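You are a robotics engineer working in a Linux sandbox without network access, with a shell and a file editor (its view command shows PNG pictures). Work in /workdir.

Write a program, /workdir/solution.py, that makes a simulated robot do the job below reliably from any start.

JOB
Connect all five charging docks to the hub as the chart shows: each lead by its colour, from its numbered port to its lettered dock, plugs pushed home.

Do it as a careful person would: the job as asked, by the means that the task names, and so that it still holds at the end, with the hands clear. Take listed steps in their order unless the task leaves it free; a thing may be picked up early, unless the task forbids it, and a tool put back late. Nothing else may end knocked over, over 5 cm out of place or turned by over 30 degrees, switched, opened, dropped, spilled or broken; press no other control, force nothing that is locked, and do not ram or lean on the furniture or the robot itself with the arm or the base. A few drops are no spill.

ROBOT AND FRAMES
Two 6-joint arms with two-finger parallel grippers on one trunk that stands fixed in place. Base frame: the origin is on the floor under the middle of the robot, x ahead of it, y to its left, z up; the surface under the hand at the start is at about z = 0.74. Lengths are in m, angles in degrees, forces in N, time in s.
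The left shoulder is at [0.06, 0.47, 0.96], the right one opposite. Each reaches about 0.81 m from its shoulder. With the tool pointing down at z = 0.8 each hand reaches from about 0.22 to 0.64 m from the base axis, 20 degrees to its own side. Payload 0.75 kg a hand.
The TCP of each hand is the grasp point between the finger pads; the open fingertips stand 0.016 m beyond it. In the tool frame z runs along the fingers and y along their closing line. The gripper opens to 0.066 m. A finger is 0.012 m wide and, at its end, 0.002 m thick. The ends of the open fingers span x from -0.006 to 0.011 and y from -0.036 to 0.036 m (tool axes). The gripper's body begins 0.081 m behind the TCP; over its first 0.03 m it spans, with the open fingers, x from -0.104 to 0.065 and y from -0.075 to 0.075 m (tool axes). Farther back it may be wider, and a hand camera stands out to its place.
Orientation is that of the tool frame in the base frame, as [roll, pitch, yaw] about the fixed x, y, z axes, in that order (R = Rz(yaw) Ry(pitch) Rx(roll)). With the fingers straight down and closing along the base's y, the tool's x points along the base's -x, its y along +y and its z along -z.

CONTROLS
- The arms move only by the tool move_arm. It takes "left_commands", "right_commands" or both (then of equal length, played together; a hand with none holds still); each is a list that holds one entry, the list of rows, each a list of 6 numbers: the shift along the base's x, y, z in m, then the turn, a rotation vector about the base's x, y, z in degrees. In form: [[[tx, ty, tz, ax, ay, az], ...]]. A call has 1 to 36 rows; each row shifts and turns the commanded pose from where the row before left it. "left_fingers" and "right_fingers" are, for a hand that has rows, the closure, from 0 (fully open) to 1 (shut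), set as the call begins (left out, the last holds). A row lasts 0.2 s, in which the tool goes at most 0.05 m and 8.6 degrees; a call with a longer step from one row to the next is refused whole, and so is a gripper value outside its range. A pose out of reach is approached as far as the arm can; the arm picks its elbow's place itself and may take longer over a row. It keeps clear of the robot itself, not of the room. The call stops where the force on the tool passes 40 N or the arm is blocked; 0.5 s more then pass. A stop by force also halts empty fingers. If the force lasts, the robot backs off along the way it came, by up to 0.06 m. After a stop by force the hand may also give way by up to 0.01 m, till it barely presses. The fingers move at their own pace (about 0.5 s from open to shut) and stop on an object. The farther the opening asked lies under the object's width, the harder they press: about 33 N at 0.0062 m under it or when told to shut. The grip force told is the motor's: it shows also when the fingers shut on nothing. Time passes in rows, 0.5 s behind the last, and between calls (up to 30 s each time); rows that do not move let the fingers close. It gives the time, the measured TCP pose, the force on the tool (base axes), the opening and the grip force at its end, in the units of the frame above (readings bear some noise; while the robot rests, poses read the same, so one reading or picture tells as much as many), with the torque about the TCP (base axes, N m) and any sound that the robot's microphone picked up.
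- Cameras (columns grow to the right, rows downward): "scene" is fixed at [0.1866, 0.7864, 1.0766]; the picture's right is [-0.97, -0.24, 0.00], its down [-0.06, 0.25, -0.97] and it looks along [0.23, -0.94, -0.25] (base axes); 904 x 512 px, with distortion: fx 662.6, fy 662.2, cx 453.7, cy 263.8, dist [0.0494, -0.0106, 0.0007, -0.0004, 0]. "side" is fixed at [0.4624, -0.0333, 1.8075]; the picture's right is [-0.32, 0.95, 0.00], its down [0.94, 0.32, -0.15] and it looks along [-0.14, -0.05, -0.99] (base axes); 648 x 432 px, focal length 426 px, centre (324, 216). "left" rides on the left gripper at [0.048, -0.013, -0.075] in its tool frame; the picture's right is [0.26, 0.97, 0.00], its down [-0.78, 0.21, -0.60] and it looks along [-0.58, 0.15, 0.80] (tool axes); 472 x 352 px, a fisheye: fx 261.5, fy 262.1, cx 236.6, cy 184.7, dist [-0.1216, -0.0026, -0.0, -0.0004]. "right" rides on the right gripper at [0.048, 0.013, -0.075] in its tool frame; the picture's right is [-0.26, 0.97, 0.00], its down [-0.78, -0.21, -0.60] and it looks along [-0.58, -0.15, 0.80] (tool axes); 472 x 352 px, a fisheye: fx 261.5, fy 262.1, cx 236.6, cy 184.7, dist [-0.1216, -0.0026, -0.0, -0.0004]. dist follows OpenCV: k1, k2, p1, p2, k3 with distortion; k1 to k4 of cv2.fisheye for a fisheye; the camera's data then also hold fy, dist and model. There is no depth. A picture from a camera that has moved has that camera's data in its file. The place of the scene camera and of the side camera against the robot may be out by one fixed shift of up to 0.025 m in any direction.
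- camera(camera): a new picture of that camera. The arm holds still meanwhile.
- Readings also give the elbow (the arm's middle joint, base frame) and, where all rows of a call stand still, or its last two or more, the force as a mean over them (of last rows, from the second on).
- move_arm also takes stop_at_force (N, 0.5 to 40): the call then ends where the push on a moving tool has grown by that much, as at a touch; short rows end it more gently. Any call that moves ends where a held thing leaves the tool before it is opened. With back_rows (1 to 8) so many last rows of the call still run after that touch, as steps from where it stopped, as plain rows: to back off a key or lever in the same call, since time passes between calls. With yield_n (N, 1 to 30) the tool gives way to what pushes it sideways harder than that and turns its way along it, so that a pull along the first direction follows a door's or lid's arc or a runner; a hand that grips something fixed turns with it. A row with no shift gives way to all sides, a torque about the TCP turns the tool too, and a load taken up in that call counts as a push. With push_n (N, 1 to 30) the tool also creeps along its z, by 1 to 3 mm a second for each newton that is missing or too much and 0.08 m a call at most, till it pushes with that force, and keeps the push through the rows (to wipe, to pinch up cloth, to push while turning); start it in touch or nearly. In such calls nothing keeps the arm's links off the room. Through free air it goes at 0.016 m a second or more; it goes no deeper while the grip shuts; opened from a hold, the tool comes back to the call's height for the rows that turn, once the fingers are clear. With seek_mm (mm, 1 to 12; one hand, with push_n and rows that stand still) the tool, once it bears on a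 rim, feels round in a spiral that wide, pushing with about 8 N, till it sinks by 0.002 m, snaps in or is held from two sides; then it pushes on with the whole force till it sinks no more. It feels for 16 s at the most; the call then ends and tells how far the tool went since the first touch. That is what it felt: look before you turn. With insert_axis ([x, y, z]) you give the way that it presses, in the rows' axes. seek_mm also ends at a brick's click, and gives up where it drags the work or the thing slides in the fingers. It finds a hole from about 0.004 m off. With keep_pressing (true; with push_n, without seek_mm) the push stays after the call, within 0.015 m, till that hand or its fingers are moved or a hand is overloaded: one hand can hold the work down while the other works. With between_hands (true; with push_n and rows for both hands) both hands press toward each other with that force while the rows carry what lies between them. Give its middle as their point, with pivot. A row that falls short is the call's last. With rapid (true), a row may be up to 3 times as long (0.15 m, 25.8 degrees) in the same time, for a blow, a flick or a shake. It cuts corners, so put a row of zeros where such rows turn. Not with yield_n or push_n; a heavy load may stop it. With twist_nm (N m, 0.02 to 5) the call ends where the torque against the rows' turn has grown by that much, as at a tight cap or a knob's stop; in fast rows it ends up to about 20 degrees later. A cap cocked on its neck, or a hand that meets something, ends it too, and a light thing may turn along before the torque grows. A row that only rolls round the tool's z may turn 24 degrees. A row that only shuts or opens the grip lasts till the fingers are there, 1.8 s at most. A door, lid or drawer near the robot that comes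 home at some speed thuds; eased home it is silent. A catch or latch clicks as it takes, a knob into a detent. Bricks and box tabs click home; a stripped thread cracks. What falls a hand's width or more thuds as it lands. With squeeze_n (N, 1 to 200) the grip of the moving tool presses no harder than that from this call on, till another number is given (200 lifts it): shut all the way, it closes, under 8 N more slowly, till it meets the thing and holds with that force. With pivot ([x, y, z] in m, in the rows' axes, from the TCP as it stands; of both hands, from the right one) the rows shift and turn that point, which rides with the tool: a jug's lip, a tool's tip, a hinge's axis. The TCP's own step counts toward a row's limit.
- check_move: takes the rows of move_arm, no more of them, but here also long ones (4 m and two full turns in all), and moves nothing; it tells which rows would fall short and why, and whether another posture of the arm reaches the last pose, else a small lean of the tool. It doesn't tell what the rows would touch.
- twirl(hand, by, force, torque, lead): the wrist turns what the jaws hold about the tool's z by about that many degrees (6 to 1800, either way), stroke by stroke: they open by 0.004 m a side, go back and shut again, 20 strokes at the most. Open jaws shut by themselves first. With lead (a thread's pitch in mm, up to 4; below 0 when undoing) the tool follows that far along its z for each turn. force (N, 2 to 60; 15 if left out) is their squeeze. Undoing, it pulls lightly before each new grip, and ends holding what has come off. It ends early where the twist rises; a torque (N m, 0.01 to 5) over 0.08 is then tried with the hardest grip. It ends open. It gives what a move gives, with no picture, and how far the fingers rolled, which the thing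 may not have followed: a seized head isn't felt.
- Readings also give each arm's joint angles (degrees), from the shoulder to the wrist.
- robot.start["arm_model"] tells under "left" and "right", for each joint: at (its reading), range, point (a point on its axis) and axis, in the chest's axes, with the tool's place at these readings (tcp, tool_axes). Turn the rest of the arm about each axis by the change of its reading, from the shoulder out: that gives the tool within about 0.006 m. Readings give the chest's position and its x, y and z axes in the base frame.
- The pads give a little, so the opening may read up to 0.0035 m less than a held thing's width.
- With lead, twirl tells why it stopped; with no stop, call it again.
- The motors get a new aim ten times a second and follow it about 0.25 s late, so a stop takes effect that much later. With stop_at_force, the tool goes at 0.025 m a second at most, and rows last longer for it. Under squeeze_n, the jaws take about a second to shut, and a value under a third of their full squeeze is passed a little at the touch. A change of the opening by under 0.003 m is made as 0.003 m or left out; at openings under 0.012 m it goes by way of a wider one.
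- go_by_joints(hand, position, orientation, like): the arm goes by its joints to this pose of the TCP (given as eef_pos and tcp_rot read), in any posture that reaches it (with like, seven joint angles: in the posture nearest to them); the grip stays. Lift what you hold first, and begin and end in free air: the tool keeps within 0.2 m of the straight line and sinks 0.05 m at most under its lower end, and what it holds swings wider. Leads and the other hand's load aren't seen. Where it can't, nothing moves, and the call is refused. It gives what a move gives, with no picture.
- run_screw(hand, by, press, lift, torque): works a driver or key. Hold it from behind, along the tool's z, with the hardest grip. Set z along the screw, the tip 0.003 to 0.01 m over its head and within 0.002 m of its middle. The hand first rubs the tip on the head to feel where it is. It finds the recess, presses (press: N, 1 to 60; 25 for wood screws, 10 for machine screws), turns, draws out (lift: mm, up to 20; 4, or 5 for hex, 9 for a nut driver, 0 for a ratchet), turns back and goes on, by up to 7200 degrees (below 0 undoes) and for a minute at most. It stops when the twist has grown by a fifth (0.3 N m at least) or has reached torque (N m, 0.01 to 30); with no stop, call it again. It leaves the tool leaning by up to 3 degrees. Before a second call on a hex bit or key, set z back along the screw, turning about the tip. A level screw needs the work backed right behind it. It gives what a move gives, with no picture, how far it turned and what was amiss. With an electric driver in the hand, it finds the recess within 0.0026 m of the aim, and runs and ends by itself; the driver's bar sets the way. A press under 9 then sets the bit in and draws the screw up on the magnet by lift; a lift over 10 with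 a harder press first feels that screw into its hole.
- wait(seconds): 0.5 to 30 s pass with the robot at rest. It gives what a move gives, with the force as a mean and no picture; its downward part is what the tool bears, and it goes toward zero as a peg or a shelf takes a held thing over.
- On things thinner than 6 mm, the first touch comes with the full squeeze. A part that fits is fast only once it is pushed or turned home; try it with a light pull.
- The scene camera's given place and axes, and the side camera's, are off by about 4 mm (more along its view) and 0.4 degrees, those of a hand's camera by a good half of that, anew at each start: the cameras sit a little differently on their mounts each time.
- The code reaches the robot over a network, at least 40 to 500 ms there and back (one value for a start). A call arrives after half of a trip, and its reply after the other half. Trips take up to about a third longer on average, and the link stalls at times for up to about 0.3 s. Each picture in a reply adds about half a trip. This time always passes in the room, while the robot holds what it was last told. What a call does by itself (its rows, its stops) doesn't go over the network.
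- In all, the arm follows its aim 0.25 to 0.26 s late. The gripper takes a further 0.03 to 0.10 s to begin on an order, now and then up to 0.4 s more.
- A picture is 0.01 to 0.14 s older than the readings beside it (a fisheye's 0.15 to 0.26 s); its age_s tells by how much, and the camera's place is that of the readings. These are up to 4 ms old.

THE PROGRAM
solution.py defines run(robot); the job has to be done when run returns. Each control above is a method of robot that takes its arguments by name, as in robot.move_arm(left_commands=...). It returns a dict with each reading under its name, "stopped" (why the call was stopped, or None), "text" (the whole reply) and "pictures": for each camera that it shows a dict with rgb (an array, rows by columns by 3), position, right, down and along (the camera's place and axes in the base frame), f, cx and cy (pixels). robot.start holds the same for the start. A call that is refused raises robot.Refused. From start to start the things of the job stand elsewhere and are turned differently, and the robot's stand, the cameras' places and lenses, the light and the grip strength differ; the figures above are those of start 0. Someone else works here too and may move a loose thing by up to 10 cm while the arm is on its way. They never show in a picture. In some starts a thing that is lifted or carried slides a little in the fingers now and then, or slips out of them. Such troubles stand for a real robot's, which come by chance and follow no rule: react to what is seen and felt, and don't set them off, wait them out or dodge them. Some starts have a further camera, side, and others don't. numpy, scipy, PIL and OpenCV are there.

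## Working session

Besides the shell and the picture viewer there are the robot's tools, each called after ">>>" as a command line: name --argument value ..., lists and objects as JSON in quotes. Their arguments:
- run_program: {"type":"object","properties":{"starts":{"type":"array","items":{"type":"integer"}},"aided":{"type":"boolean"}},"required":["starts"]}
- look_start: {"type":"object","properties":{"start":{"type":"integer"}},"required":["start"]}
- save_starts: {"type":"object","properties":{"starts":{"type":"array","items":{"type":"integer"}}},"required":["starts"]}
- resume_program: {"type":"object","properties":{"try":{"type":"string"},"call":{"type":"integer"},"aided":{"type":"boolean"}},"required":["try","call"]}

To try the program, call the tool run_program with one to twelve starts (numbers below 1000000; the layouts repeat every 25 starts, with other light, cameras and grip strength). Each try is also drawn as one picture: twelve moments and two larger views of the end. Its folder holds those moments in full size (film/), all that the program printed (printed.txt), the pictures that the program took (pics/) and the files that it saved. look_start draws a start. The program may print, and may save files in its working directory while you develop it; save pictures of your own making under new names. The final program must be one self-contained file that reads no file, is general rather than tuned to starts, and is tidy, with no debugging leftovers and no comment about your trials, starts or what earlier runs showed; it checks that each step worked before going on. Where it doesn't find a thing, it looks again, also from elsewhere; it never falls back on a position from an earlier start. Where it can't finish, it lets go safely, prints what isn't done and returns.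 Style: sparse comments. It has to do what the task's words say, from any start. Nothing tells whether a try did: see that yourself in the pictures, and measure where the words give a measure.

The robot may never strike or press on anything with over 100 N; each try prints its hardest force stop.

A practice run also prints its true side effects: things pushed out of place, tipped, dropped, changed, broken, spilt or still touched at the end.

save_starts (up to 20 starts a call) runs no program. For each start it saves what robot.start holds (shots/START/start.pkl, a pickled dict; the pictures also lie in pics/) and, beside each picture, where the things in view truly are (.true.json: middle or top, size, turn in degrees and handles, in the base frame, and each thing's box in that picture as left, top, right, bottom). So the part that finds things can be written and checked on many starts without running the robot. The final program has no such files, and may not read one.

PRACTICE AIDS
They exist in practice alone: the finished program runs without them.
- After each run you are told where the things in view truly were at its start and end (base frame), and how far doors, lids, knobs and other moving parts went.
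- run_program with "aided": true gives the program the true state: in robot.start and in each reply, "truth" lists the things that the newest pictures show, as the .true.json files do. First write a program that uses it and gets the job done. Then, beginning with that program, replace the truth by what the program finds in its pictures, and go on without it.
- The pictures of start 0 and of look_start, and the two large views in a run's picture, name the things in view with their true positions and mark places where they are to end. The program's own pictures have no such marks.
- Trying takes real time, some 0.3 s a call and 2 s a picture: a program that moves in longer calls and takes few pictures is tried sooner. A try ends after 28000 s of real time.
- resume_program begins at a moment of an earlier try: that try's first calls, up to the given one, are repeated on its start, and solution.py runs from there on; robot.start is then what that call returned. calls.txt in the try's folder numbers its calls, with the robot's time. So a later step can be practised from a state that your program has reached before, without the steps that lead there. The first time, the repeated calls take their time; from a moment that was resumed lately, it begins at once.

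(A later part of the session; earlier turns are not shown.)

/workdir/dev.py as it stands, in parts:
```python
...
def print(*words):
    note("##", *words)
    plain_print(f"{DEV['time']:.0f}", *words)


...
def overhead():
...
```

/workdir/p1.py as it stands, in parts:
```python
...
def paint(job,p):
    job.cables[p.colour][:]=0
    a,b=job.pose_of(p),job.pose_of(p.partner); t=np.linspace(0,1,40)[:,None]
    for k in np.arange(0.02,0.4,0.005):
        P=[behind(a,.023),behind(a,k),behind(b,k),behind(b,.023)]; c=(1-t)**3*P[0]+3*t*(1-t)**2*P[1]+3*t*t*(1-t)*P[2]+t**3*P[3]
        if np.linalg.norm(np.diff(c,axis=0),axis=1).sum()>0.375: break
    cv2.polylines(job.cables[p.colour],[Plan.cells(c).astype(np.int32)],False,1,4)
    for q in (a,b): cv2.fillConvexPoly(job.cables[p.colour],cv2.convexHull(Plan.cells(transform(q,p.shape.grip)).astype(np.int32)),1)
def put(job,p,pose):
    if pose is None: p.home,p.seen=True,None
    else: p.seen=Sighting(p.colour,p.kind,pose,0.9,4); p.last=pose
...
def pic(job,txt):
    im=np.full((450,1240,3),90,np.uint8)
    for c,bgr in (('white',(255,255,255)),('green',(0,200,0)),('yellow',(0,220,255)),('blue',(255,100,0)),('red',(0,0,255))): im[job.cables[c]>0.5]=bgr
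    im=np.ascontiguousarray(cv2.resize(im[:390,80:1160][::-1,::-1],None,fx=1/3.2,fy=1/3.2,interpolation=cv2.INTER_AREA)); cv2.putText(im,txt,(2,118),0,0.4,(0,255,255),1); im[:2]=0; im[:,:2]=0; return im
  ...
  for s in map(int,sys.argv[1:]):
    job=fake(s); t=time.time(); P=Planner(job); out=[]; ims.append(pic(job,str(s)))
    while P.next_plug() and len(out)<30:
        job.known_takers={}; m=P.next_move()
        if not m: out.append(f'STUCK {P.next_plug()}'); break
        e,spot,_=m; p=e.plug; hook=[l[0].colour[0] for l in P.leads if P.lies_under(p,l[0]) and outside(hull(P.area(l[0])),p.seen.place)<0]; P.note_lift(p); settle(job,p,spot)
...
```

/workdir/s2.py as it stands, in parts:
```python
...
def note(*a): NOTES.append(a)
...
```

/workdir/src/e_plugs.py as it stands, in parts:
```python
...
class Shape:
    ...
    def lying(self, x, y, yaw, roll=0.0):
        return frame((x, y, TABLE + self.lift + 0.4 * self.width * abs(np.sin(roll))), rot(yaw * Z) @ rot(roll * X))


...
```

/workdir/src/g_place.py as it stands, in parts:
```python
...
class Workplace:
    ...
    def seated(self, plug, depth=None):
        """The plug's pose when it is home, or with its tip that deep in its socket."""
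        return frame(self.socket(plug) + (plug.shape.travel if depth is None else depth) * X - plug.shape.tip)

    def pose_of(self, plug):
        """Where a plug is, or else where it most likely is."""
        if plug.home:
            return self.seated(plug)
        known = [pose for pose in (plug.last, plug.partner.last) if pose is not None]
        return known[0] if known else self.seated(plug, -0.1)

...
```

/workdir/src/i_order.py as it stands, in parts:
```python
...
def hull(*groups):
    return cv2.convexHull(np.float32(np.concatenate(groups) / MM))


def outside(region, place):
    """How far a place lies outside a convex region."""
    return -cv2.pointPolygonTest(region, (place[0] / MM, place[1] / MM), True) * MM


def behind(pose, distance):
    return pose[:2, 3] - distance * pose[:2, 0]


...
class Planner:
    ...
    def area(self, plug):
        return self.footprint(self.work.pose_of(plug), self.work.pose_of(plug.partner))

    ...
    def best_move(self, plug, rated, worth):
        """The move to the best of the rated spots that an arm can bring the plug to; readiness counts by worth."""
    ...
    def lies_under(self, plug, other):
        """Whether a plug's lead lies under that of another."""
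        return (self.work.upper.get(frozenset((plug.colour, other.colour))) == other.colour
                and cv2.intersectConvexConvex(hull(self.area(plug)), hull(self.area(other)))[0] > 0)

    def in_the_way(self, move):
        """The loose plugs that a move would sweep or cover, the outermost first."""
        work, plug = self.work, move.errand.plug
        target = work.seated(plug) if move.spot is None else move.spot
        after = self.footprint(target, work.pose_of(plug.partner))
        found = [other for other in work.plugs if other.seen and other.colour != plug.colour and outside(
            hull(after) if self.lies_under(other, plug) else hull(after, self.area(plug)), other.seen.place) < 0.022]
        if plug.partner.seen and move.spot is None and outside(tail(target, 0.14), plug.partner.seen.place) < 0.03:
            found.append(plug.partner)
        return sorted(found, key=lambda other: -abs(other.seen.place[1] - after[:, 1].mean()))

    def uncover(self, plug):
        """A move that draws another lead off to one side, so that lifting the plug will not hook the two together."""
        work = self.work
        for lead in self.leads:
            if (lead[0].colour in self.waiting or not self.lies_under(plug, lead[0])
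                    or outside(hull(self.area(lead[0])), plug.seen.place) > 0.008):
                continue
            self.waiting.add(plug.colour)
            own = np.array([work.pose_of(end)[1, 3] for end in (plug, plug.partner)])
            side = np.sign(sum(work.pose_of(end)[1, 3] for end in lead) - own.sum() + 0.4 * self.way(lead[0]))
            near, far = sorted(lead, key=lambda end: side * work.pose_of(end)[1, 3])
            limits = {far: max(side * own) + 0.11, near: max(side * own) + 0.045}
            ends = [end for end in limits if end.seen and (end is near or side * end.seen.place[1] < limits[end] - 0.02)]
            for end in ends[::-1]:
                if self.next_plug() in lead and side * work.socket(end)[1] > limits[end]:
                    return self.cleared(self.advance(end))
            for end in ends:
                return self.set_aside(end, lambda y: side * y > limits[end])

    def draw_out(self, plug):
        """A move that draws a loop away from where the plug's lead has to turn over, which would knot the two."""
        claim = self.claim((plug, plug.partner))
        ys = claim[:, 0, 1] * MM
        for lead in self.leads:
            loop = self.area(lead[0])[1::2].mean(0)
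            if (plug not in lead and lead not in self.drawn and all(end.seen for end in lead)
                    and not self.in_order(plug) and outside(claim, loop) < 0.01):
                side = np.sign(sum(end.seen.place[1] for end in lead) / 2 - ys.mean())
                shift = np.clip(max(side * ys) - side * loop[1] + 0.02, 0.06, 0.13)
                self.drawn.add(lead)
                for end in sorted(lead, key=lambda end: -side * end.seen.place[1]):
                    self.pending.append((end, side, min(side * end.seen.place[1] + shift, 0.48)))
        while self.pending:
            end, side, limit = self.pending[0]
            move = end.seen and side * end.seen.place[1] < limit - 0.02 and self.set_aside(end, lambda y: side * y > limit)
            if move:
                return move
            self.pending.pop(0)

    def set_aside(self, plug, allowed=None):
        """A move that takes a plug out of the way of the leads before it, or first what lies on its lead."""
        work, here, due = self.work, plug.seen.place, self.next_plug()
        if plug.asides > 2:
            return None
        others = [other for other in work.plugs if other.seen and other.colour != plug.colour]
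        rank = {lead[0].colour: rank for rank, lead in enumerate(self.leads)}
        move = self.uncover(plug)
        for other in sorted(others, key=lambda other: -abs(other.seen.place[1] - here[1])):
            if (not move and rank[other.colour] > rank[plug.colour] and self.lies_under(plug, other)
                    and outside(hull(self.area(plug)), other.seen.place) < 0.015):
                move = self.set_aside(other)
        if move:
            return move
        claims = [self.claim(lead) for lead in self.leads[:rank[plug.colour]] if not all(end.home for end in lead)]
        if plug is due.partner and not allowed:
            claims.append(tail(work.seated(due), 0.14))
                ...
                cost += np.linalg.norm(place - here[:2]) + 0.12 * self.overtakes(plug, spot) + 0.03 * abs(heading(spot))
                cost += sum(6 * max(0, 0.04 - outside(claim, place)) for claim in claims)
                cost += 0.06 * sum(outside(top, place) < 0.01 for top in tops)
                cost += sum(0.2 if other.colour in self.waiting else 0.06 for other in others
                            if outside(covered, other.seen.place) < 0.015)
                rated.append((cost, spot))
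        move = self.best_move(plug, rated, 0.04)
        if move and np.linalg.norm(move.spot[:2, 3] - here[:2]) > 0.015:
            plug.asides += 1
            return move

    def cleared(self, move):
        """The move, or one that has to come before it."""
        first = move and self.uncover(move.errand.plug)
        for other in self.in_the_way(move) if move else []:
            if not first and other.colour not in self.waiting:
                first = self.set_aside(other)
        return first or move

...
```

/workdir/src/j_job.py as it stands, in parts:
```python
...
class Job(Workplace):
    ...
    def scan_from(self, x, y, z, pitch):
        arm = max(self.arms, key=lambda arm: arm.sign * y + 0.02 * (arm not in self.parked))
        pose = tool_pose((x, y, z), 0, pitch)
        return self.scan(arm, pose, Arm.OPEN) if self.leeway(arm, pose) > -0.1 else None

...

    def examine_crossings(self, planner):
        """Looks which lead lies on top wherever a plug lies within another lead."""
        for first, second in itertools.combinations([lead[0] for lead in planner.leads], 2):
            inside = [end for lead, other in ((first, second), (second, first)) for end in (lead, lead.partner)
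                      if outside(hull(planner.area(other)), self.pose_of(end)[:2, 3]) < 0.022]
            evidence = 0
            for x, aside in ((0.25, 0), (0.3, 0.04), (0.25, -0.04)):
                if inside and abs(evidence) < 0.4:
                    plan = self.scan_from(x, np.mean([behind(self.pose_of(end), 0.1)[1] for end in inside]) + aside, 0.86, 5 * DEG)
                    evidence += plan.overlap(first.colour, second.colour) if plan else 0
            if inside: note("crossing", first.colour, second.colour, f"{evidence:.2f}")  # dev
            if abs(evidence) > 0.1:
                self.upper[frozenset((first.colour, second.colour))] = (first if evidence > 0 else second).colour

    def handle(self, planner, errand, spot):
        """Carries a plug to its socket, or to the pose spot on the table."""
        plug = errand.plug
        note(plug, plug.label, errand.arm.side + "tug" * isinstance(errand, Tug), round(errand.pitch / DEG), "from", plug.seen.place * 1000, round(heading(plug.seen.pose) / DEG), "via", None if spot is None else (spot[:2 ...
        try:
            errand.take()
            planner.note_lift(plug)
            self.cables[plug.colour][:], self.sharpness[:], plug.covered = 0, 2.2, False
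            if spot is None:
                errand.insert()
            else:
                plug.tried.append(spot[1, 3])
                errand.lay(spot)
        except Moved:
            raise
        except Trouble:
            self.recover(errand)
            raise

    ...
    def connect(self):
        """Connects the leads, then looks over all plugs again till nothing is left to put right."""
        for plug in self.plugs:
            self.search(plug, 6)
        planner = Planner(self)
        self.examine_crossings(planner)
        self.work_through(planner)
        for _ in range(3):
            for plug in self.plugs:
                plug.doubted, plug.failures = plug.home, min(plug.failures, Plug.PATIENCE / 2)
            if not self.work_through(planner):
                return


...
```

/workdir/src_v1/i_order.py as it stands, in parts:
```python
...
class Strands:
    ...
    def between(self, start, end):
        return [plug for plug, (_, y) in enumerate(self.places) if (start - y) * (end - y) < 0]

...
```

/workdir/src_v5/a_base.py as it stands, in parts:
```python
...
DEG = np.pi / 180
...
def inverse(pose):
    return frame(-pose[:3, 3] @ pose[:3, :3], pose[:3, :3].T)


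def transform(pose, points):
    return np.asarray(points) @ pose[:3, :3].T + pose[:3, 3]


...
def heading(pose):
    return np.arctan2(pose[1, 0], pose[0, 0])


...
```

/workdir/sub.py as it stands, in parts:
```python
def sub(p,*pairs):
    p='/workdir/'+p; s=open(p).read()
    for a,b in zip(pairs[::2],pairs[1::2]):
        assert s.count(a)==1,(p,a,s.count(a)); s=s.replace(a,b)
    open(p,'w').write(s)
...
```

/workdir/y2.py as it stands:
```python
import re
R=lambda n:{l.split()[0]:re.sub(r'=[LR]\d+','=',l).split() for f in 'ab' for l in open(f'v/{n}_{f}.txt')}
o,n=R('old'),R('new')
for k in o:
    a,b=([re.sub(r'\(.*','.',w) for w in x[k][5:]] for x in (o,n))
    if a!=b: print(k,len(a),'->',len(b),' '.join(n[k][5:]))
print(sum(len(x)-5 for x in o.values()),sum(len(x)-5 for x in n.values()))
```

```bash
cd /workdir; python3 - <<'E'
from sub import *
between('src/j_job.py','    def examine_crossings(self, planner):','    def handle(','''    def crossings(self, planner, first, second):
        """Looks where two leads cross; gives for each place the lead on top, the place nearest to the plugs first."""
        near = np.array([behind(self.pose_of(end), back) for lead, other in ((first, second), (second, first))
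                         for end in lead for back in np.arange(0, 0.19, 0.02)
                         if outside(hull(planner.area(other[0])), behind(self.pose_of(end), back)) < 0.012])
        evidence = {}
        for x, aside in ((0.25, 0), (0.27, 0.045), (0.24, -0.045)) if len(near) > 4 else ():
            plan = self.scan_from(x, near[:, 1].mean() + aside, 0.86, 5 * DEG)
            for place, value in plan.crossings(first[0].colour, second[0].colour) if plan else ():
                if np.linalg.norm(near - place, axis=1).min() < 0.04:
                    place = next((known for known in evidence if np.linalg.norm(place - known) < 0.02), tuple(place))
                    evidence[place] = evidence.get(place, 0) + value
        if len(near) > 4: note("crossing", first[0].colour, second[0].colour, [(round(p[0] * 100), round(p[1] * 100), round(float(v), 2)) for p, v in evidence.items()])  # dev
        least = np.clip(0.5 * max(map(abs, evidence.values()), default=0), 0.1, 0.6)
        places = sorted(evidence, key=lambda place: sum(self.nearest(lead, place)[0] for lead in (first, second)))
        return [(place, first if evidence[place] > 0 else second) for place in places if abs(evidence[place]) > least]

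    def nearest(self, lead, place):
        """The distance of a lead's nearer plug from a place, and that plug."""
        return min(((np.linalg.norm(self.pose_of(end)[:2, 3] - place), end) for end in lead), key=lambda pair: pair[0])

    def sort_out(self, planner, first, second):
        """Finds which of two leads lies on top; where they are hooked together, lifts one off the first crossing."""
        for _ in range(4):
            crossings = self.crossings(planner, first, second)
            if not crossings:
                return
            (front, top), (rear, under) = crossings[0], next((c for c in crossings if c[1] != crossings[0][1]), crossings[0])
            self.upper[frozenset((first[0].colour, second[0].colour))] = under[0].colour
            self.known_takers = {}
            move = under != top and planner.unhook(self.nearest(top, front)[1], self.nearest(under, front)[1], rear)
            if not move:
                return
            try:
                self.handle(planner, move.errand, move.spot)
            except Trouble as trouble:
                print(trouble)
            overhead()  # dev

''')
sub('src/j_job.py','''        self.examine_crossings(planner)
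''','''        for first, second in itertools.combinations(planner.leads, 2):
            self.sort_out(planner, first, second)
''')
sub('src/i_order.py','''    def draw_out(self, plug):''','''    def unhook(self, plug, other, pivot):
        """A move that takes a plug across the leg of another lead, with its cable running straight from the pivot."""
        pose = self.work.pose_of(other)
        side = -np.sign(transform(inverse(pose), self.work.pose_of(plug)[:3, 3])[1])
        rated = []
        for along in np.arange(-0.07, 0.03, 0.015):
            place = transform(pose, (along, 0.045 * side, 0))[:2]
            rated.append((abs(along + 0.01), plug.shape.lying(*place, np.arctan2(*(place - pivot)[::-1]))))
        return self.best_move(plug, rated, 0)

    def draw_out(self, plug):''')
sub('p1.py',"out=[]; ims.append(pic(job,str(s)))","""out=[]; ims.append(pic(job,str(s)))
    if s in (11,13):
        g={(p.colour[0]+p.kind[0]):p for p in job.plugs}; a,b,piv=(g['rf'],g['gr'],(0.31,0.21)) if s==11 else (g['gr'],g['rf'],(0.25,0.18))
        m=P.unhook(a,b,piv); job.upper[frozenset(('red','green'))]=b.colour; print(m.errand.arm.side,m.spot[:3,3]*1000,heading(m.spot)/DEG); put(job,a,m.spot); paint(job,a); ims.append(pic(job,'unhook'))""")
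E
grep -n "def transform" -A4 src/a_base.py; python3 p1.py 11 13 | sed -E 's/=[LR][0-9]+/=/g'
```

```text
50:def transform(pose, points):
51-    return np.asarray(points) @ pose[:3, :3].T + pose[:3, 3]
52-
53-
54-def shifted(pose, by):
left [436.4 255.3 745. ] 19.71634924457641
11 o 0 23 11s rr(44,11,0) yf= wf(30,-16,68) yr= wf= br(32,-35,0) wr(40,-17,-20) bf(28,-28,0) HOOKy wr= gf(44,43,13) gr(44,36,0) rf= rr= bf(32,-6,27) br(32,-12,0) bf= br= gr(32,13,-59) gf(32,19,0) gr(32,-11,-30) gf= gr=
left [403.8  92.  746. ] -29.762486666788526
13 o 0 23 16s wf(36,-23,28) yf(32,6,50) rr(30,12,-55) yf= yr= wf= bf(40,-40,0) wr= gf(40,36,22) gr(40,30,0) rf= rr(32,-6,-70) rr= gr(30,2,-56) gf(32,8,0) gr(32,-22,-30) gf= gr= bf(32,-17,52) br(32,-23,0) bf= br(32,-7,-70) br=
```

View /workdir/v/b.png

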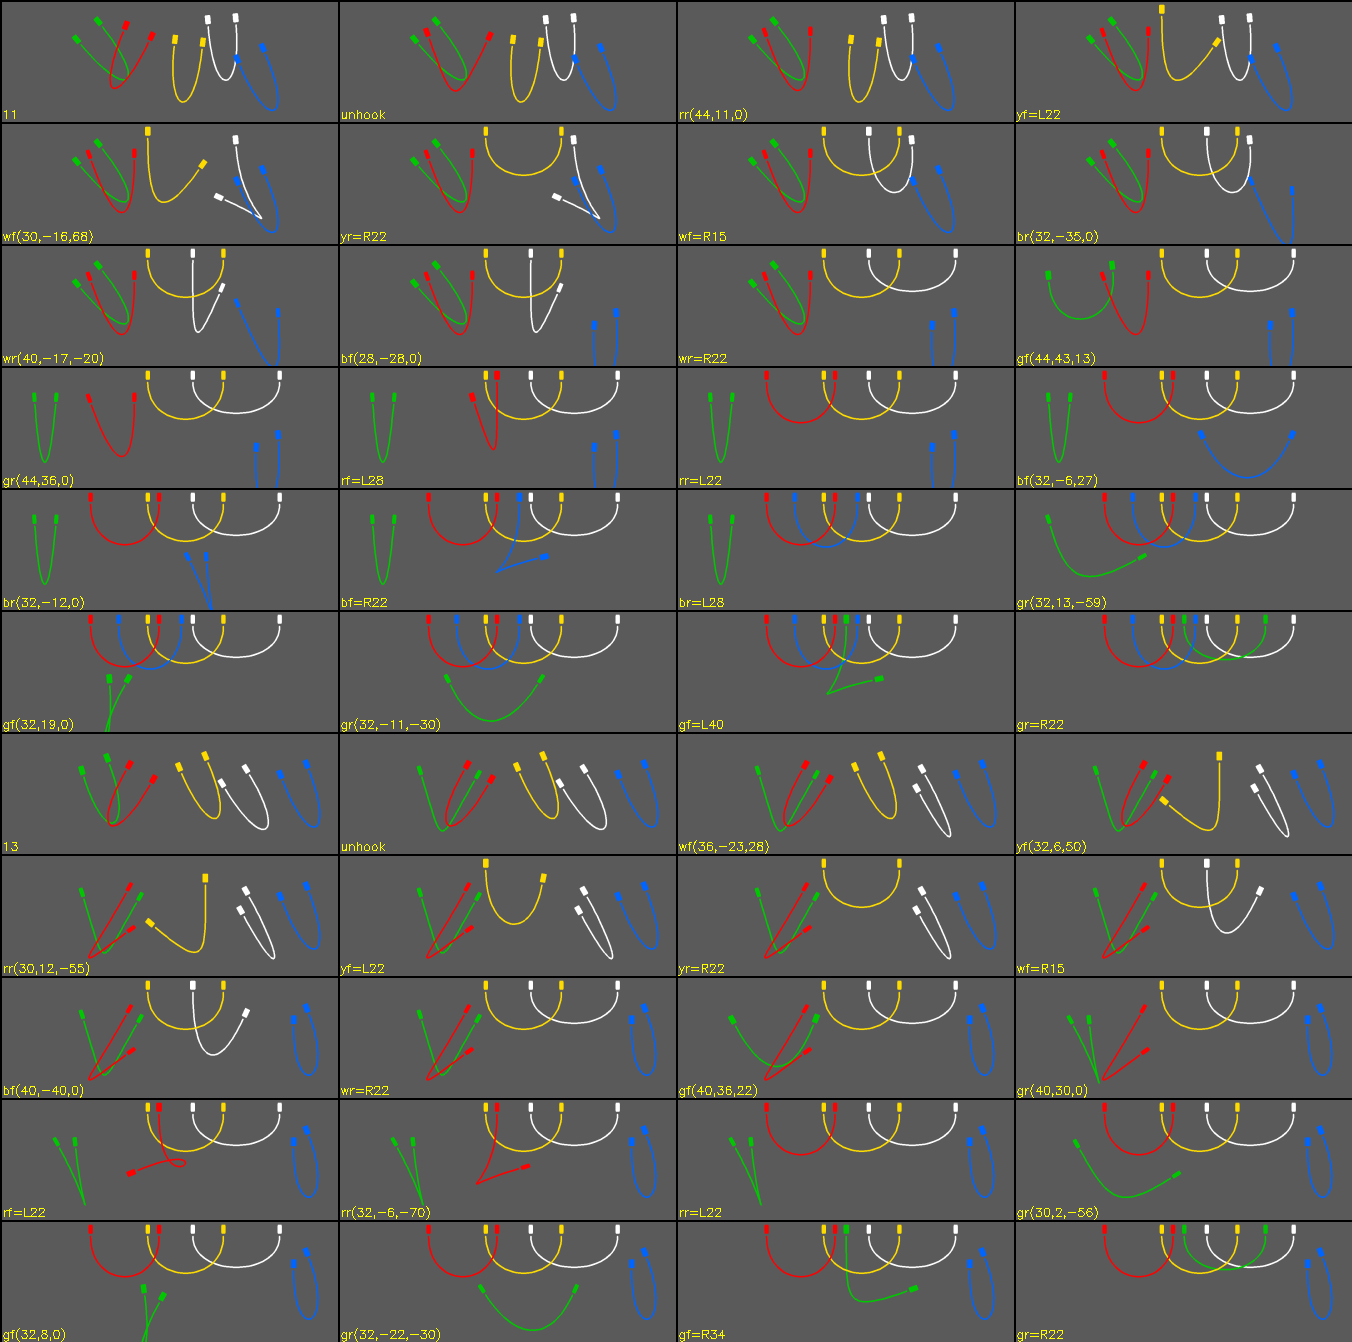

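```bash
cd /workdir; python3 - <<'E'
import re
s=open('p1.py').read()
s=re.sub(r"UP=\{.*?\};","UP={1:'rg',4:'rg',5:'wb',11:'wb',18:'wb ry',8:'yr',9:'yr',17:'yr',24:'bw gr',10:'ry',12:'ry',3:'ry bw',6:'wy',15:'yw rg',22:'rg',19:'bw',23:'bw'};",s)
open('p1.py','w').write(s)
E
(python3 p1.py $(seq 0 12) | grep -v "^left" > v/old_a.txt; ) & (python3 p1.py $(seq 13 24) | grep -v "^left" > v/old_b.txt); wait
python3 - <<'E'
from sub import *
sub('src/i_order.py','''    def uncover(self, plug):
        """A move that draws another lead off to one side, so that lifting the plug will not hook the two together."""
        work = self.work
        for lead in self.leads:
            if (lead[0].colour in self.waiting or not self.lies_under(plug, lead[0])
                    or outside(hull(self.area(lead[0])), plug.seen.place) > 0.008):
                continue''','''    def uncover(self, plug, target):
        """A move that draws another lead off to one side, so that carrying the plug will not hook the two together."""
        work, path = self.work, np.linspace(plug.seen.place, target[:3, 3], 20)
        for lead in self.leads:
            if (lead[0].colour in self.waiting or not self.lies_under(plug, lead[0])
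                    or min(outside(hull(self.area(lead[0])), place) for place in path) > 0.008):
                continue''',
'''        move = self.uncover(plug)
        for other in sorted(''','''        move = self.uncover(plug, plug.seen.pose)
        for other in sorted(''',
'''            plug.asides += 1
            return move
''','''            first = self.uncover(plug, move.spot)
            plug.asides += not first
            return first or move
''',
'''        first = move and self.uncover(move.errand.plug)''','''        first = move and self.uncover(move.errand.plug, self.target(move))''',
'''        work, plug = self.work, move.errand.plug
        target = work.seated(plug) if move.spot is None else move.spot
''','''        work, plug, target = self.work, move.errand.plug, self.target(move)
''',
'''    def in_the_way(self, move):''','''    def target(self, move):
        return self.work.seated(move.errand.plug) if move.spot is None else move.spot

    def in_the_way(self, move):''')
E
(python3 p1.py $(seq 0 12) | grep -v "^left" > v/new_a.txt; ) & (python3 p1.py $(seq 13 24) | grep -v "^left" > v/new_b.txt); wait; sed -i "s/if a!=b: print(k,len(a),'->',len(b),' '.join(n\[k\]\[5:\]))/if a!=b: print(k,len(a),' '.join(o[k][5:]),'\\\\n  ->',len(b),' '.join(n[k][5:]))/" y2.py; python3 y2.py; grep -c HOOK v/old_?.txt v/new_?.txt
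```

```text
11 24 rr(44,11,0) yf= wf(30,-15,67) yr= wf= br(32,-35,0) wr(40,-17,-20) bf(28,-25,0) HOOKy wr= gf(44,43,13) gr(44,36,0) rf= rr= br(32,-31,0) bf(32,-4,22) bf= br(32,-7,-70) br= gr(32,12,-60) gf(32,18,0) gr(32,-12,-30) gf= gr= 
  -> 21 rr(44,11,0) yf= wf(30,-15,67) yr= HOOKw bf(28,-37,-24) wf= br(30,-31,0) wr= gf(44,43,13) gr(44,36,0) rf= rr= br(30,-3,37) bf= br= gr(32,12,-60) gf(32,18,0) gr(32,-11,-27) gf= gr=
12 20 wf= bf(36,-29,0) wr= rr(30,20,-22) yf= yr(32,-7,-70) yr= rf= rr(32,11,-70) gr(40,40,-2) rr= gr(32,18,-56) gf(32,24,0) gr(32,-6,-30) gf= gr= bf(32,-1,54) br(32,-7,0) bf= br= 
  -> 19 wf= bf(36,-29,0) wr= rr(30,20,-22) yf= yr(32,-7,-70) yr= rf= gr(40,40,-2) rr= gr(32,18,-56) gf(32,24,0) gr(32,-6,-30) gf= gr= bf(32,-1,54) br(32,-7,0) bf= br=
13 22 wf(36,-23,28) yf(32,6,50) rr(30,12,-55) yf= yr= wf= bf(40,-40,0) wr= gf(40,37,25) gr(40,30,0) rf= rr= gr(30,2,-56) gf(32,8,0) gr(32,-21,-27) gf= gr= bf(32,-17,52) br(32,-23,0) bf= br(32,-7,-70) br= 
  -> 21 wf(36,-23,28) yf(32,6,50) rr(30,12,-55) yf= yr= wf= bf(40,-40,0) wr= gf(40,37,25) rf= gr(28,20,-41) rr= gf(32,26,0) gr(32,-3,-27) gf= gr= bf(32,-17,52) br(32,-23,0) bf= br(32,-7,-70) br=
15 19 rr(40,10,0) yf= wf(32,-22,39) yr= wf= bf(44,-40,0) wr= gf(44,31,16) gr(30,26,-41) rf= rr= gr(32,0,-60) gf= gr= bf(32,-15,46) br(32,-21,0) bf= br(32,-7,-70) br= 
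  -> 19 rr(40,10,0) yf= wf(32,-22,39) yr= wf= bf(44,-40,0) wr= gf(44,31,16) rf= gr(30,23,-35) rr= gr(32,0,-60) gf= gr= bf(32,-15,46) br(32,-21,0) bf= br(32,-7,-70) br=
21 18 yf(32,8,47) rr(40,12,-31) yf= wf(40,-22,17) yr= wf= bf(32,-36,38) wr= rf= rr= bf(32,-8,60) br(32,-14,0) bf= br= gf(32,34,38) gr(32,0,-39) gf= gr= 
  -> 19 yf(32,8,47) rr(40,12,-31) yf= wf(40,-22,17) yr= wf= bf(32,-36,38) wr= rf= rr= bf(32,-8,60) br(32,-14,0) bf= br= gf(32,34,38) gr(30,0,-43) gf= gr(32,-18,-70) gr=
24 23 rr(32,10,-33) yf= wf(30,-15,26) yr= bf(44,-40,0) wf= br(32,-35,34) wr= gf(44,40,22) gr(44,29,0) rf= rr= br(32,-10,59) bf(32,-16,0) br(32,14,30) bf= br= gf(32,35,31) gr(32,2,-39) gf(32,8,0) gr(32,-19,-22) gf= gr= 
  -> 22 gr(44,29,0) rr(32,10,-33) yf= wf(30,-17,28) yr= bf(44,-40,0) wf= br(32,-35,34) wr= gr(44,35,0) gf(44,29,0) rf= rr= br(32,-10,59) bf(32,-16,0) br(32,13,27) bf= br= gf(32,7,-55) gr(32,13,0) gf= gr=
517 512
v/old_a.txt:1
v/old_b.txt:0
v/new_a.txt:1
v/new_b.txt:0
```

```bash
cd /workdir; wc -l src/*.py; cat src/i_order.py
```

```text
   145 src/a_base.py
   160 src/b_arm.py
   174 src/c_view.py
   249 src/d_bench.py
   217 src/e_plugs.py
    91 src/f_read.py
   262 src/g_place.py
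   320 src/h_hand.py
   275 src/i_order.py
   207 src/j_job.py
  2100 total


# ---------------------------------------------------------------- the order of moves

Move = namedtuple("Move", "errand spot ready", defaults=(None, 0))


def hull(*groups):
    return cv2.convexHull(np.float32(np.concatenate(groups) / MM))


def outside(region, place):
    """How far a place lies outside a convex region."""
    return -cv2.pointPolygonTest(region, (place[0] / MM, place[1] / MM), True) * MM


def behind(pose, distance):
    return pose[:2, 3] - distance * pose[:2, 0]


def tail(pose, length):
    return hull([pose[:2, 3], behind(pose, length)])


class Planner:
    """Chooses moves, each an errand and a spot on the table to lay its plug on, or None for the plug's socket.

    Leads with short ways come first, and flat plugs before round ones. Plugs that a lead would sweep or cover are set
    aside beforehand. Leads with long ways are walked, plug by plug, along the lane behind the finished ones.
    """
    LENGTH, TAIL, LEASH, LANE = 0.42, 0.06, 0.265, 0.205

    def __init__(self, work):
        self.work, self.lane = work, work.bench.front() - self.LANE
        self.waiting, self.drawn, self.pending = set(), set(), []
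        self.leads = sorted(zip(work.plugs[::2], work.plugs[1::2]), key=lambda lead: sum(abs(self.way(plug)) for plug in lead))
        self.side = {plug: np.sign(work.pose_of(plug)[1, 3] - work.pose_of(plug.partner)[1, 3]) or 1 for plug in work.plugs}
        middle = tool_pose((self.lane, 0, TABLE), 0, PITCHES[0])
        self.reach = {arm: Chain.REACH + arm.chain.stretch(middle) - arm.chain.stretch(work.bench.reading_for(arm, middle))
                      for arm in work.arms}

    def way(self, plug):
        return self.work.socket(plug)[1] - self.work.pose_of(plug)[1, 3]

    def footprint(self, first, second):
        """The corners of the area that a lead takes up with its plugs in these poses."""
        depth = 0.19 * np.sqrt(max(0.1, 1 - (np.linalg.norm(first[:2, 3] - second[:2, 3]) / self.LENGTH) ** 2))
        return np.array([behind(pose, back) for pose in (first, second) for back in (-0.015, depth)])

    def area(self, plug):
        return self.footprint(self.work.pose_of(plug), self.work.pose_of(plug.partner))

    def claim(self, lead):
        """All that a lead will pass over until it is connected."""
        final = self.footprint(*map(self.work.seated, lead))
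        walked = not any(plug.home for plug in lead) and min(abs(self.way(plug)) for plug in lead) > 0.18
        return hull(self.area(lead[0]), final, final - (0.12 * walked, 0))

    def pull(self, plug, pose):
        """How far the other end of its lead is dragged when a plug is brought to a pose."""
        return np.linalg.norm(behind(pose, self.TAIL) - behind(self.work.pose_of(plug.partner), self.TAIL)) - self.LEASH

    def spare(self, errands, spot):
        """Roughly how much reach the best of the errands has left on a spot."""
        tools = {errand.pitch: tool_pose(spot[:3, 3] + 0.012 * Z, heading(spot), errand.pitch) for errand in errands}
        return max([self.reach[errand.arm] - errand.arm.chain.stretch(tools[errand.pitch]) for errand in errands] + [-1])

    def readiness(self, plug, spot):
        """From 0 to 1, how surely the plug can go straight from a spot to its socket, even if it swings a little."""
        errands = [errand for errand in self.work.inserters(plug) if self.spare([errand], spot) > 0]
        swung = [spot @ frame(turn=rot(swing * DEG * Z)) for swing in ((-22, -8, 8, 22) if plug.partner.home else (-10, 10))]
        return np.mean([next((1 for errand in errands if errand.ease_at(pose) > 0.25), 0) for pose in swung])

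    def spots(self, plug, xs):
        """Poses on the table, turned the way that the cable lets a plug lie there, each with what speaks against it."""
        work, ys, partner = self.work, self.work.bench.places()[:, 1], self.work.pose_of(plug.partner)
        others = [other for other in work.plugs if other is not plug and not other.home]
        arches = [hull(self.area(flat)) for flat, _ in self.leads if flat.home and flat.partner.home]
        litter = blur(sum(layer for colour, layer in work.cables.items() if colour != plug.colour), 11)
        for x in xs:
            for y in np.arange(max(ys.min() - 0.22, -0.56), min(ys.max() + 0.24, 0.56), 0.01):
                away = (x, y) - partner[:2, 3]
                chord, span = np.arctan2(away[1], away[0]), min(np.linalg.norm(away), 0.33)
                looped = plug.partner.home and self.side[plug] * away[1] < -0.03
                if plug.partner.home and not looped:
                    chord = self.side[plug] * (self.side[plug] * chord % (2 * np.pi))
                slack = 1 - span / self.LENGTH
                friction = (np.interp(span, (0.16, 0.21), (18, -12 if plug.partner.home else -4)) - 20 * looped) * DEG
                spot = plug.shape.lying(x, y, np.sign(chord) * max(0, abs(chord) - slack ** 0.5 * (2 + 0.3 * slack) - friction))
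                cost = 0.15 * looped + 4 * max(0, self.pull(plug, spot)) + 0.4 * sample(litter, Plan.cells(spot[:3, 3]))
                cost += sum(4 * max(0, 0.06 - np.linalg.norm(work.pose_of(other)[:2, 3] - (x, y))) for other in others)
                cost += 4 * max(0, 0.03 - outside(tail(spot, 0.1), partner[:2, 3]), 0.03 - outside(tail(partner, 0.1), (x, y)))
                cost += sum(3 * max(0, 0.025 - outside(arch, (x, y))) for arch in arches)
                yield cost, spot

    def overtakes(self, plug, spot, berth=0.0):
        partner = self.work.pose_of(plug.partner)[1, 3]
        return not plug.partner.home and (spot[1, 3] - partner) * np.sign(self.work.pose_of(plug)[1, 3] - partner) < berth

    def in_order(self, plug):
        """Whether a lead's ends lie the same way round as their sockets, so that they need not cross."""
        now, final = (place(plug)[1, 3] - place(plug.partner)[1, 3] for place in (self.work.pose_of, self.work.seated))
        return now * final > 0

    def best_move(self, plug, rated, worth):
        """The move to the best of the rated spots that an arm can bring the plug to; readiness counts by worth."""
        takers, best, move = self.work.takers(plug), np.inf, None
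        rated = [(cost, spot) for cost, spot in sorted(rated, key=lambda pair: pair[0]) if self.spare(takers, spot) > 0.012]
        for cost, spot in rated[:130 if plug.partner.home else 70]:
            if cost - worth < best:
                ready = self.readiness(plug, spot)
                for limit in (70, 45) if cost - worth * ready < best else ():
                    lying = plug.shape.lying(*spot[:2, 3], np.clip(heading(spot), -limit * DEG, limit * DEG))
                    errand = easiest(takers, lambda errand: errand.ease_at(lying))
                    if errand:
                        best, move = cost - worth * ready, Move(errand, lying, ready)
                    if errand or abs(heading(spot)) < 45 * DEG:
                        break
        return move

    def insertion(self, plug):
        errand = easiest(self.work.takers(plug), lambda errand: errand.ease_in())
        return errand and Move(errand)

    def walk(self, plug, berth=0.06):
        """A move along the lane that brings a plug nearer to its socket or within reach of the arm that serves it."""
        goal, tied, rated = self.work.socket(plug)[1], plug.partner.home, []
        for cost, spot in self.spots(plug, self.lane + np.array([-0.025, 0, 0.03] + [0.055] * tied)):
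            x, y = spot[:2, 3]
            if not self.overtakes(plug, spot, berth) and all(abs(y - tried) > (0.015 if tied else 0.035) for tried in plug.tried):
                cost += 0.1 * abs(y - goal) + 0.03 * abs(heading(spot)) if tied else abs(y - goal)
                rated.append((cost + 0.5 * abs(x - self.lane), spot))
        move = self.best_move(plug, rated, 0.3 if tied else 0.1)
        if move and (abs(move.spot[1, 3] - goal) < abs(self.way(plug)) - 0.04 or move.ready > 0.7 and not self.insertion(plug)):
            return move

    def advance(self, plug):
        """The next move of a plug, or of its lead's other end where that has to go first."""
        insertion, partner, seated = self.insertion(plug), plug.partner, self.work.seated(plug)
        follows = not partner.home and self.way(partner) * self.way(plug) > 0 and abs(self.way(partner)) > 0.15
        early = self.pull(plug, seated) > 0.025 or self.in_order(plug) and self.overtakes(plug, seated, -0.015)
        if insertion and not (follows and early):
            return insertion
        walkers = [partner, plug] if insertion else [plug] + [partner] * bool(follows)
        for walker in sorted(walkers, key=lambda walker: len(walker.tried)):
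            move = self.walk(walker)
            if move:
                return move
        move = insertion or not self.in_order(plug) and self.walk(plug, -1)
        if not move and not partner.home and self.pull(partner, self.work.seated(partner)) < 0.025:
            move = self.insertion(partner)
        return move or self.walk(plug, -1) or not partner.home and self.walk(partner, -1)

    def lies_under(self, plug, other):
        """Whether a plug's lead lies under that of another."""
        return (self.work.upper.get(frozenset((plug.colour, other.colour))) == other.colour
                and cv2.intersectConvexConvex(hull(self.area(plug)), hull(self.area(other)))[0] > 0)

    def target(self, move):
        return self.work.seated(move.errand.plug) if move.spot is None else move.spot

    def in_the_way(self, move):
        """The loose plugs that a move would sweep or cover, the outermost first."""
        work, plug, target = self.work, move.errand.plug, self.target(move)
        after = self.footprint(target, work.pose_of(plug.partner))
        found = [other for other in work.plugs if other.seen and other.colour != plug.colour and outside(
            hull(after) if self.lies_under(other, plug) else hull(after, self.area(plug)), other.seen.place) < 0.022]
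        if plug.partner.seen and move.spot is None and outside(tail(target, 0.14), plug.partner.seen.place) < 0.03:
            found.append(plug.partner)
        return sorted(found, key=lambda other: -abs(other.seen.place[1] - after[:, 1].mean()))

    def uncover(self, plug, target):
        """A move that draws another lead off to one side, so that carrying the plug will not hook the two together."""
        work, path = self.work, np.linspace(plug.seen.place, target[:3, 3], 20)
        for lead in self.leads:
            if (lead[0].colour in self.waiting or not self.lies_under(plug, lead[0])
                    or min(outside(hull(self.area(lead[0])), place) for place in path) > 0.008):
                continue
            self.waiting.add(plug.colour)
            own = np.array([work.pose_of(end)[1, 3] for end in (plug, plug.partner)])
            side = np.sign(sum(work.pose_of(end)[1, 3] for end in lead) - own.sum() + 0.4 * self.way(lead[0]))
            near, far = sorted(lead, key=lambda end: side * work.pose_of(end)[1, 3])
            limits = {far: max(side * own) + 0.11, near: max(side * own) + 0.045}
            ends = [end for end in limits if end.seen and (end is near or side * end.seen.place[1] < limits[end] - 0.02)]
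            for end in ends[::-1]:
                if self.next_plug() in lead and side * work.socket(end)[1] > limits[end]:
                    return self.cleared(self.advance(end))
            for end in ends:
                return self.set_aside(end, lambda y: side * y > limits[end])

    def unhook(self, plug, other, pivot):
        """A move that takes a plug across the leg of another lead, with its cable running straight from the pivot."""
        pose = self.work.pose_of(other)
        side = -np.sign(transform(inverse(pose), self.work.pose_of(plug)[:3, 3])[1])
        rated = []
        for along in np.arange(-0.07, 0.03, 0.015):
            place = transform(pose, (along, 0.045 * side, 0))[:2]
            rated.append((abs(along + 0.01), plug.shape.lying(*place, np.arctan2(*(place - pivot)[::-1]))))
        return self.best_move(plug, rated, 0)

    def draw_out(self, plug):
        """A move that draws a loop away from where the plug's lead has to turn over, which would knot the two."""
        claim = self.claim((plug, plug.partner))
        ys = claim[:, 0, 1] * MM
        for lead in self.leads:
            loop = self.area(lead[0])[1::2].mean(0)
            if (plug not in lead and lead not in self.drawn and all(end.seen for end in lead)
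                    and not self.in_order(plug) and outside(claim, loop) < 0.01):
                side = np.sign(sum(end.seen.place[1] for end in lead) / 2 - ys.mean())
                shift = np.clip(max(side * ys) - side * loop[1] + 0.02, 0.06, 0.13)
                self.drawn.add(lead)
                for end in sorted(lead, key=lambda end: -side * end.seen.place[1]):
                    self.pending.append((end, side, min(side * end.seen.place[1] + shift, 0.48)))
        while self.pending:
            end, side, limit = self.pending[0]
            move = end.seen and side * end.seen.place[1] < limit - 0.02 and self.set_aside(end, lambda y: side * y > limit)
            if move:
                return move
            self.pending.pop(0)

    def set_aside(self, plug, allowed=None):
        """A move that takes a plug out of the way of the leads before it, or first what lies on its lead."""
        work, here, due = self.work, plug.seen.place, self.next_plug()
        if plug.asides > 2:
            return None
        others = [other for other in work.plugs if other.seen and other.colour != plug.colour]
        rank = {lead[0].colour: rank for rank, lead in enumerate(self.leads)}
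        move = self.uncover(plug, plug.seen.pose)
        for other in sorted(others, key=lambda other: -abs(other.seen.place[1] - here[1])):
            if (not move and rank[other.colour] > rank[plug.colour] and self.lies_under(plug, other)
                    and outside(hull(self.area(plug)), other.seen.place) < 0.015):
                move = self.set_aside(other)
        if move:
            return move
        claims = [self.claim(lead) for lead in self.leads[:rank[plug.colour]] if not all(end.home for end in lead)]
        if plug is due.partner and not allowed:
            claims.append(tail(work.seated(due), 0.14))
        tops = [hull(self.area(other)) for other in others if other.kind == "flat" and self.lies_under(plug, other)]
        rated = []
        for cost, spot in self.spots(plug, self.lane + np.array([-0.04, -0.02, 0, 0.04, 0.08, 0.12])):
            place, covered = spot[:2, 3], hull(self.footprint(spot, work.pose_of(plug.partner)))
            if not allowed or allowed(place[1]):
                cost += np.linalg.norm(place - here[:2]) + 0.12 * self.overtakes(plug, spot) + 0.03 * abs(heading(spot))
                cost += sum(6 * max(0, 0.04 - outside(claim, place)) for claim in claims)
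                cost += 0.06 * sum(outside(top, place) < 0.01 for top in tops)
                cost += sum(0.2 if other.colour in self.waiting else 0.06 for other in others
                            if outside(covered, other.seen.place) < 0.015)
                rated.append((cost, spot))
        move = self.best_move(plug, rated, 0.04)
        if move and np.linalg.norm(move.spot[:2, 3] - here[:2]) > 0.015:
            first = self.uncover(plug, move.spot)
            plug.asides += not first
            return first or move

    def cleared(self, move):
        """The move, or one that has to come before it."""
        first = move and self.uncover(move.errand.plug, self.target(move))
        for other in self.in_the_way(move) if move else []:
            if not first and other.colour not in self.waiting:
                first = self.set_aside(other)
        return first or move

    def next_plug(self):
        return next((plug for lead in self.leads for plug in lead if not plug.home and not plug.given_up), None)

    def next_move(self):
        self.waiting.clear()
        return self.draw_out(self.next_plug()) or self.cleared(self.advance(self.next_plug()))

    def note_lift(self, plug):
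        """A lifted lead comes down on top of the others, unless it still runs under one."""
        plug.partner.tried = []
        for other, _ in self.leads:
            if other.colour != plug.colour and not self.lies_under(plug, other):
                self.work.upper[frozenset((plug.colour, other.colour))] = plug.colour
```

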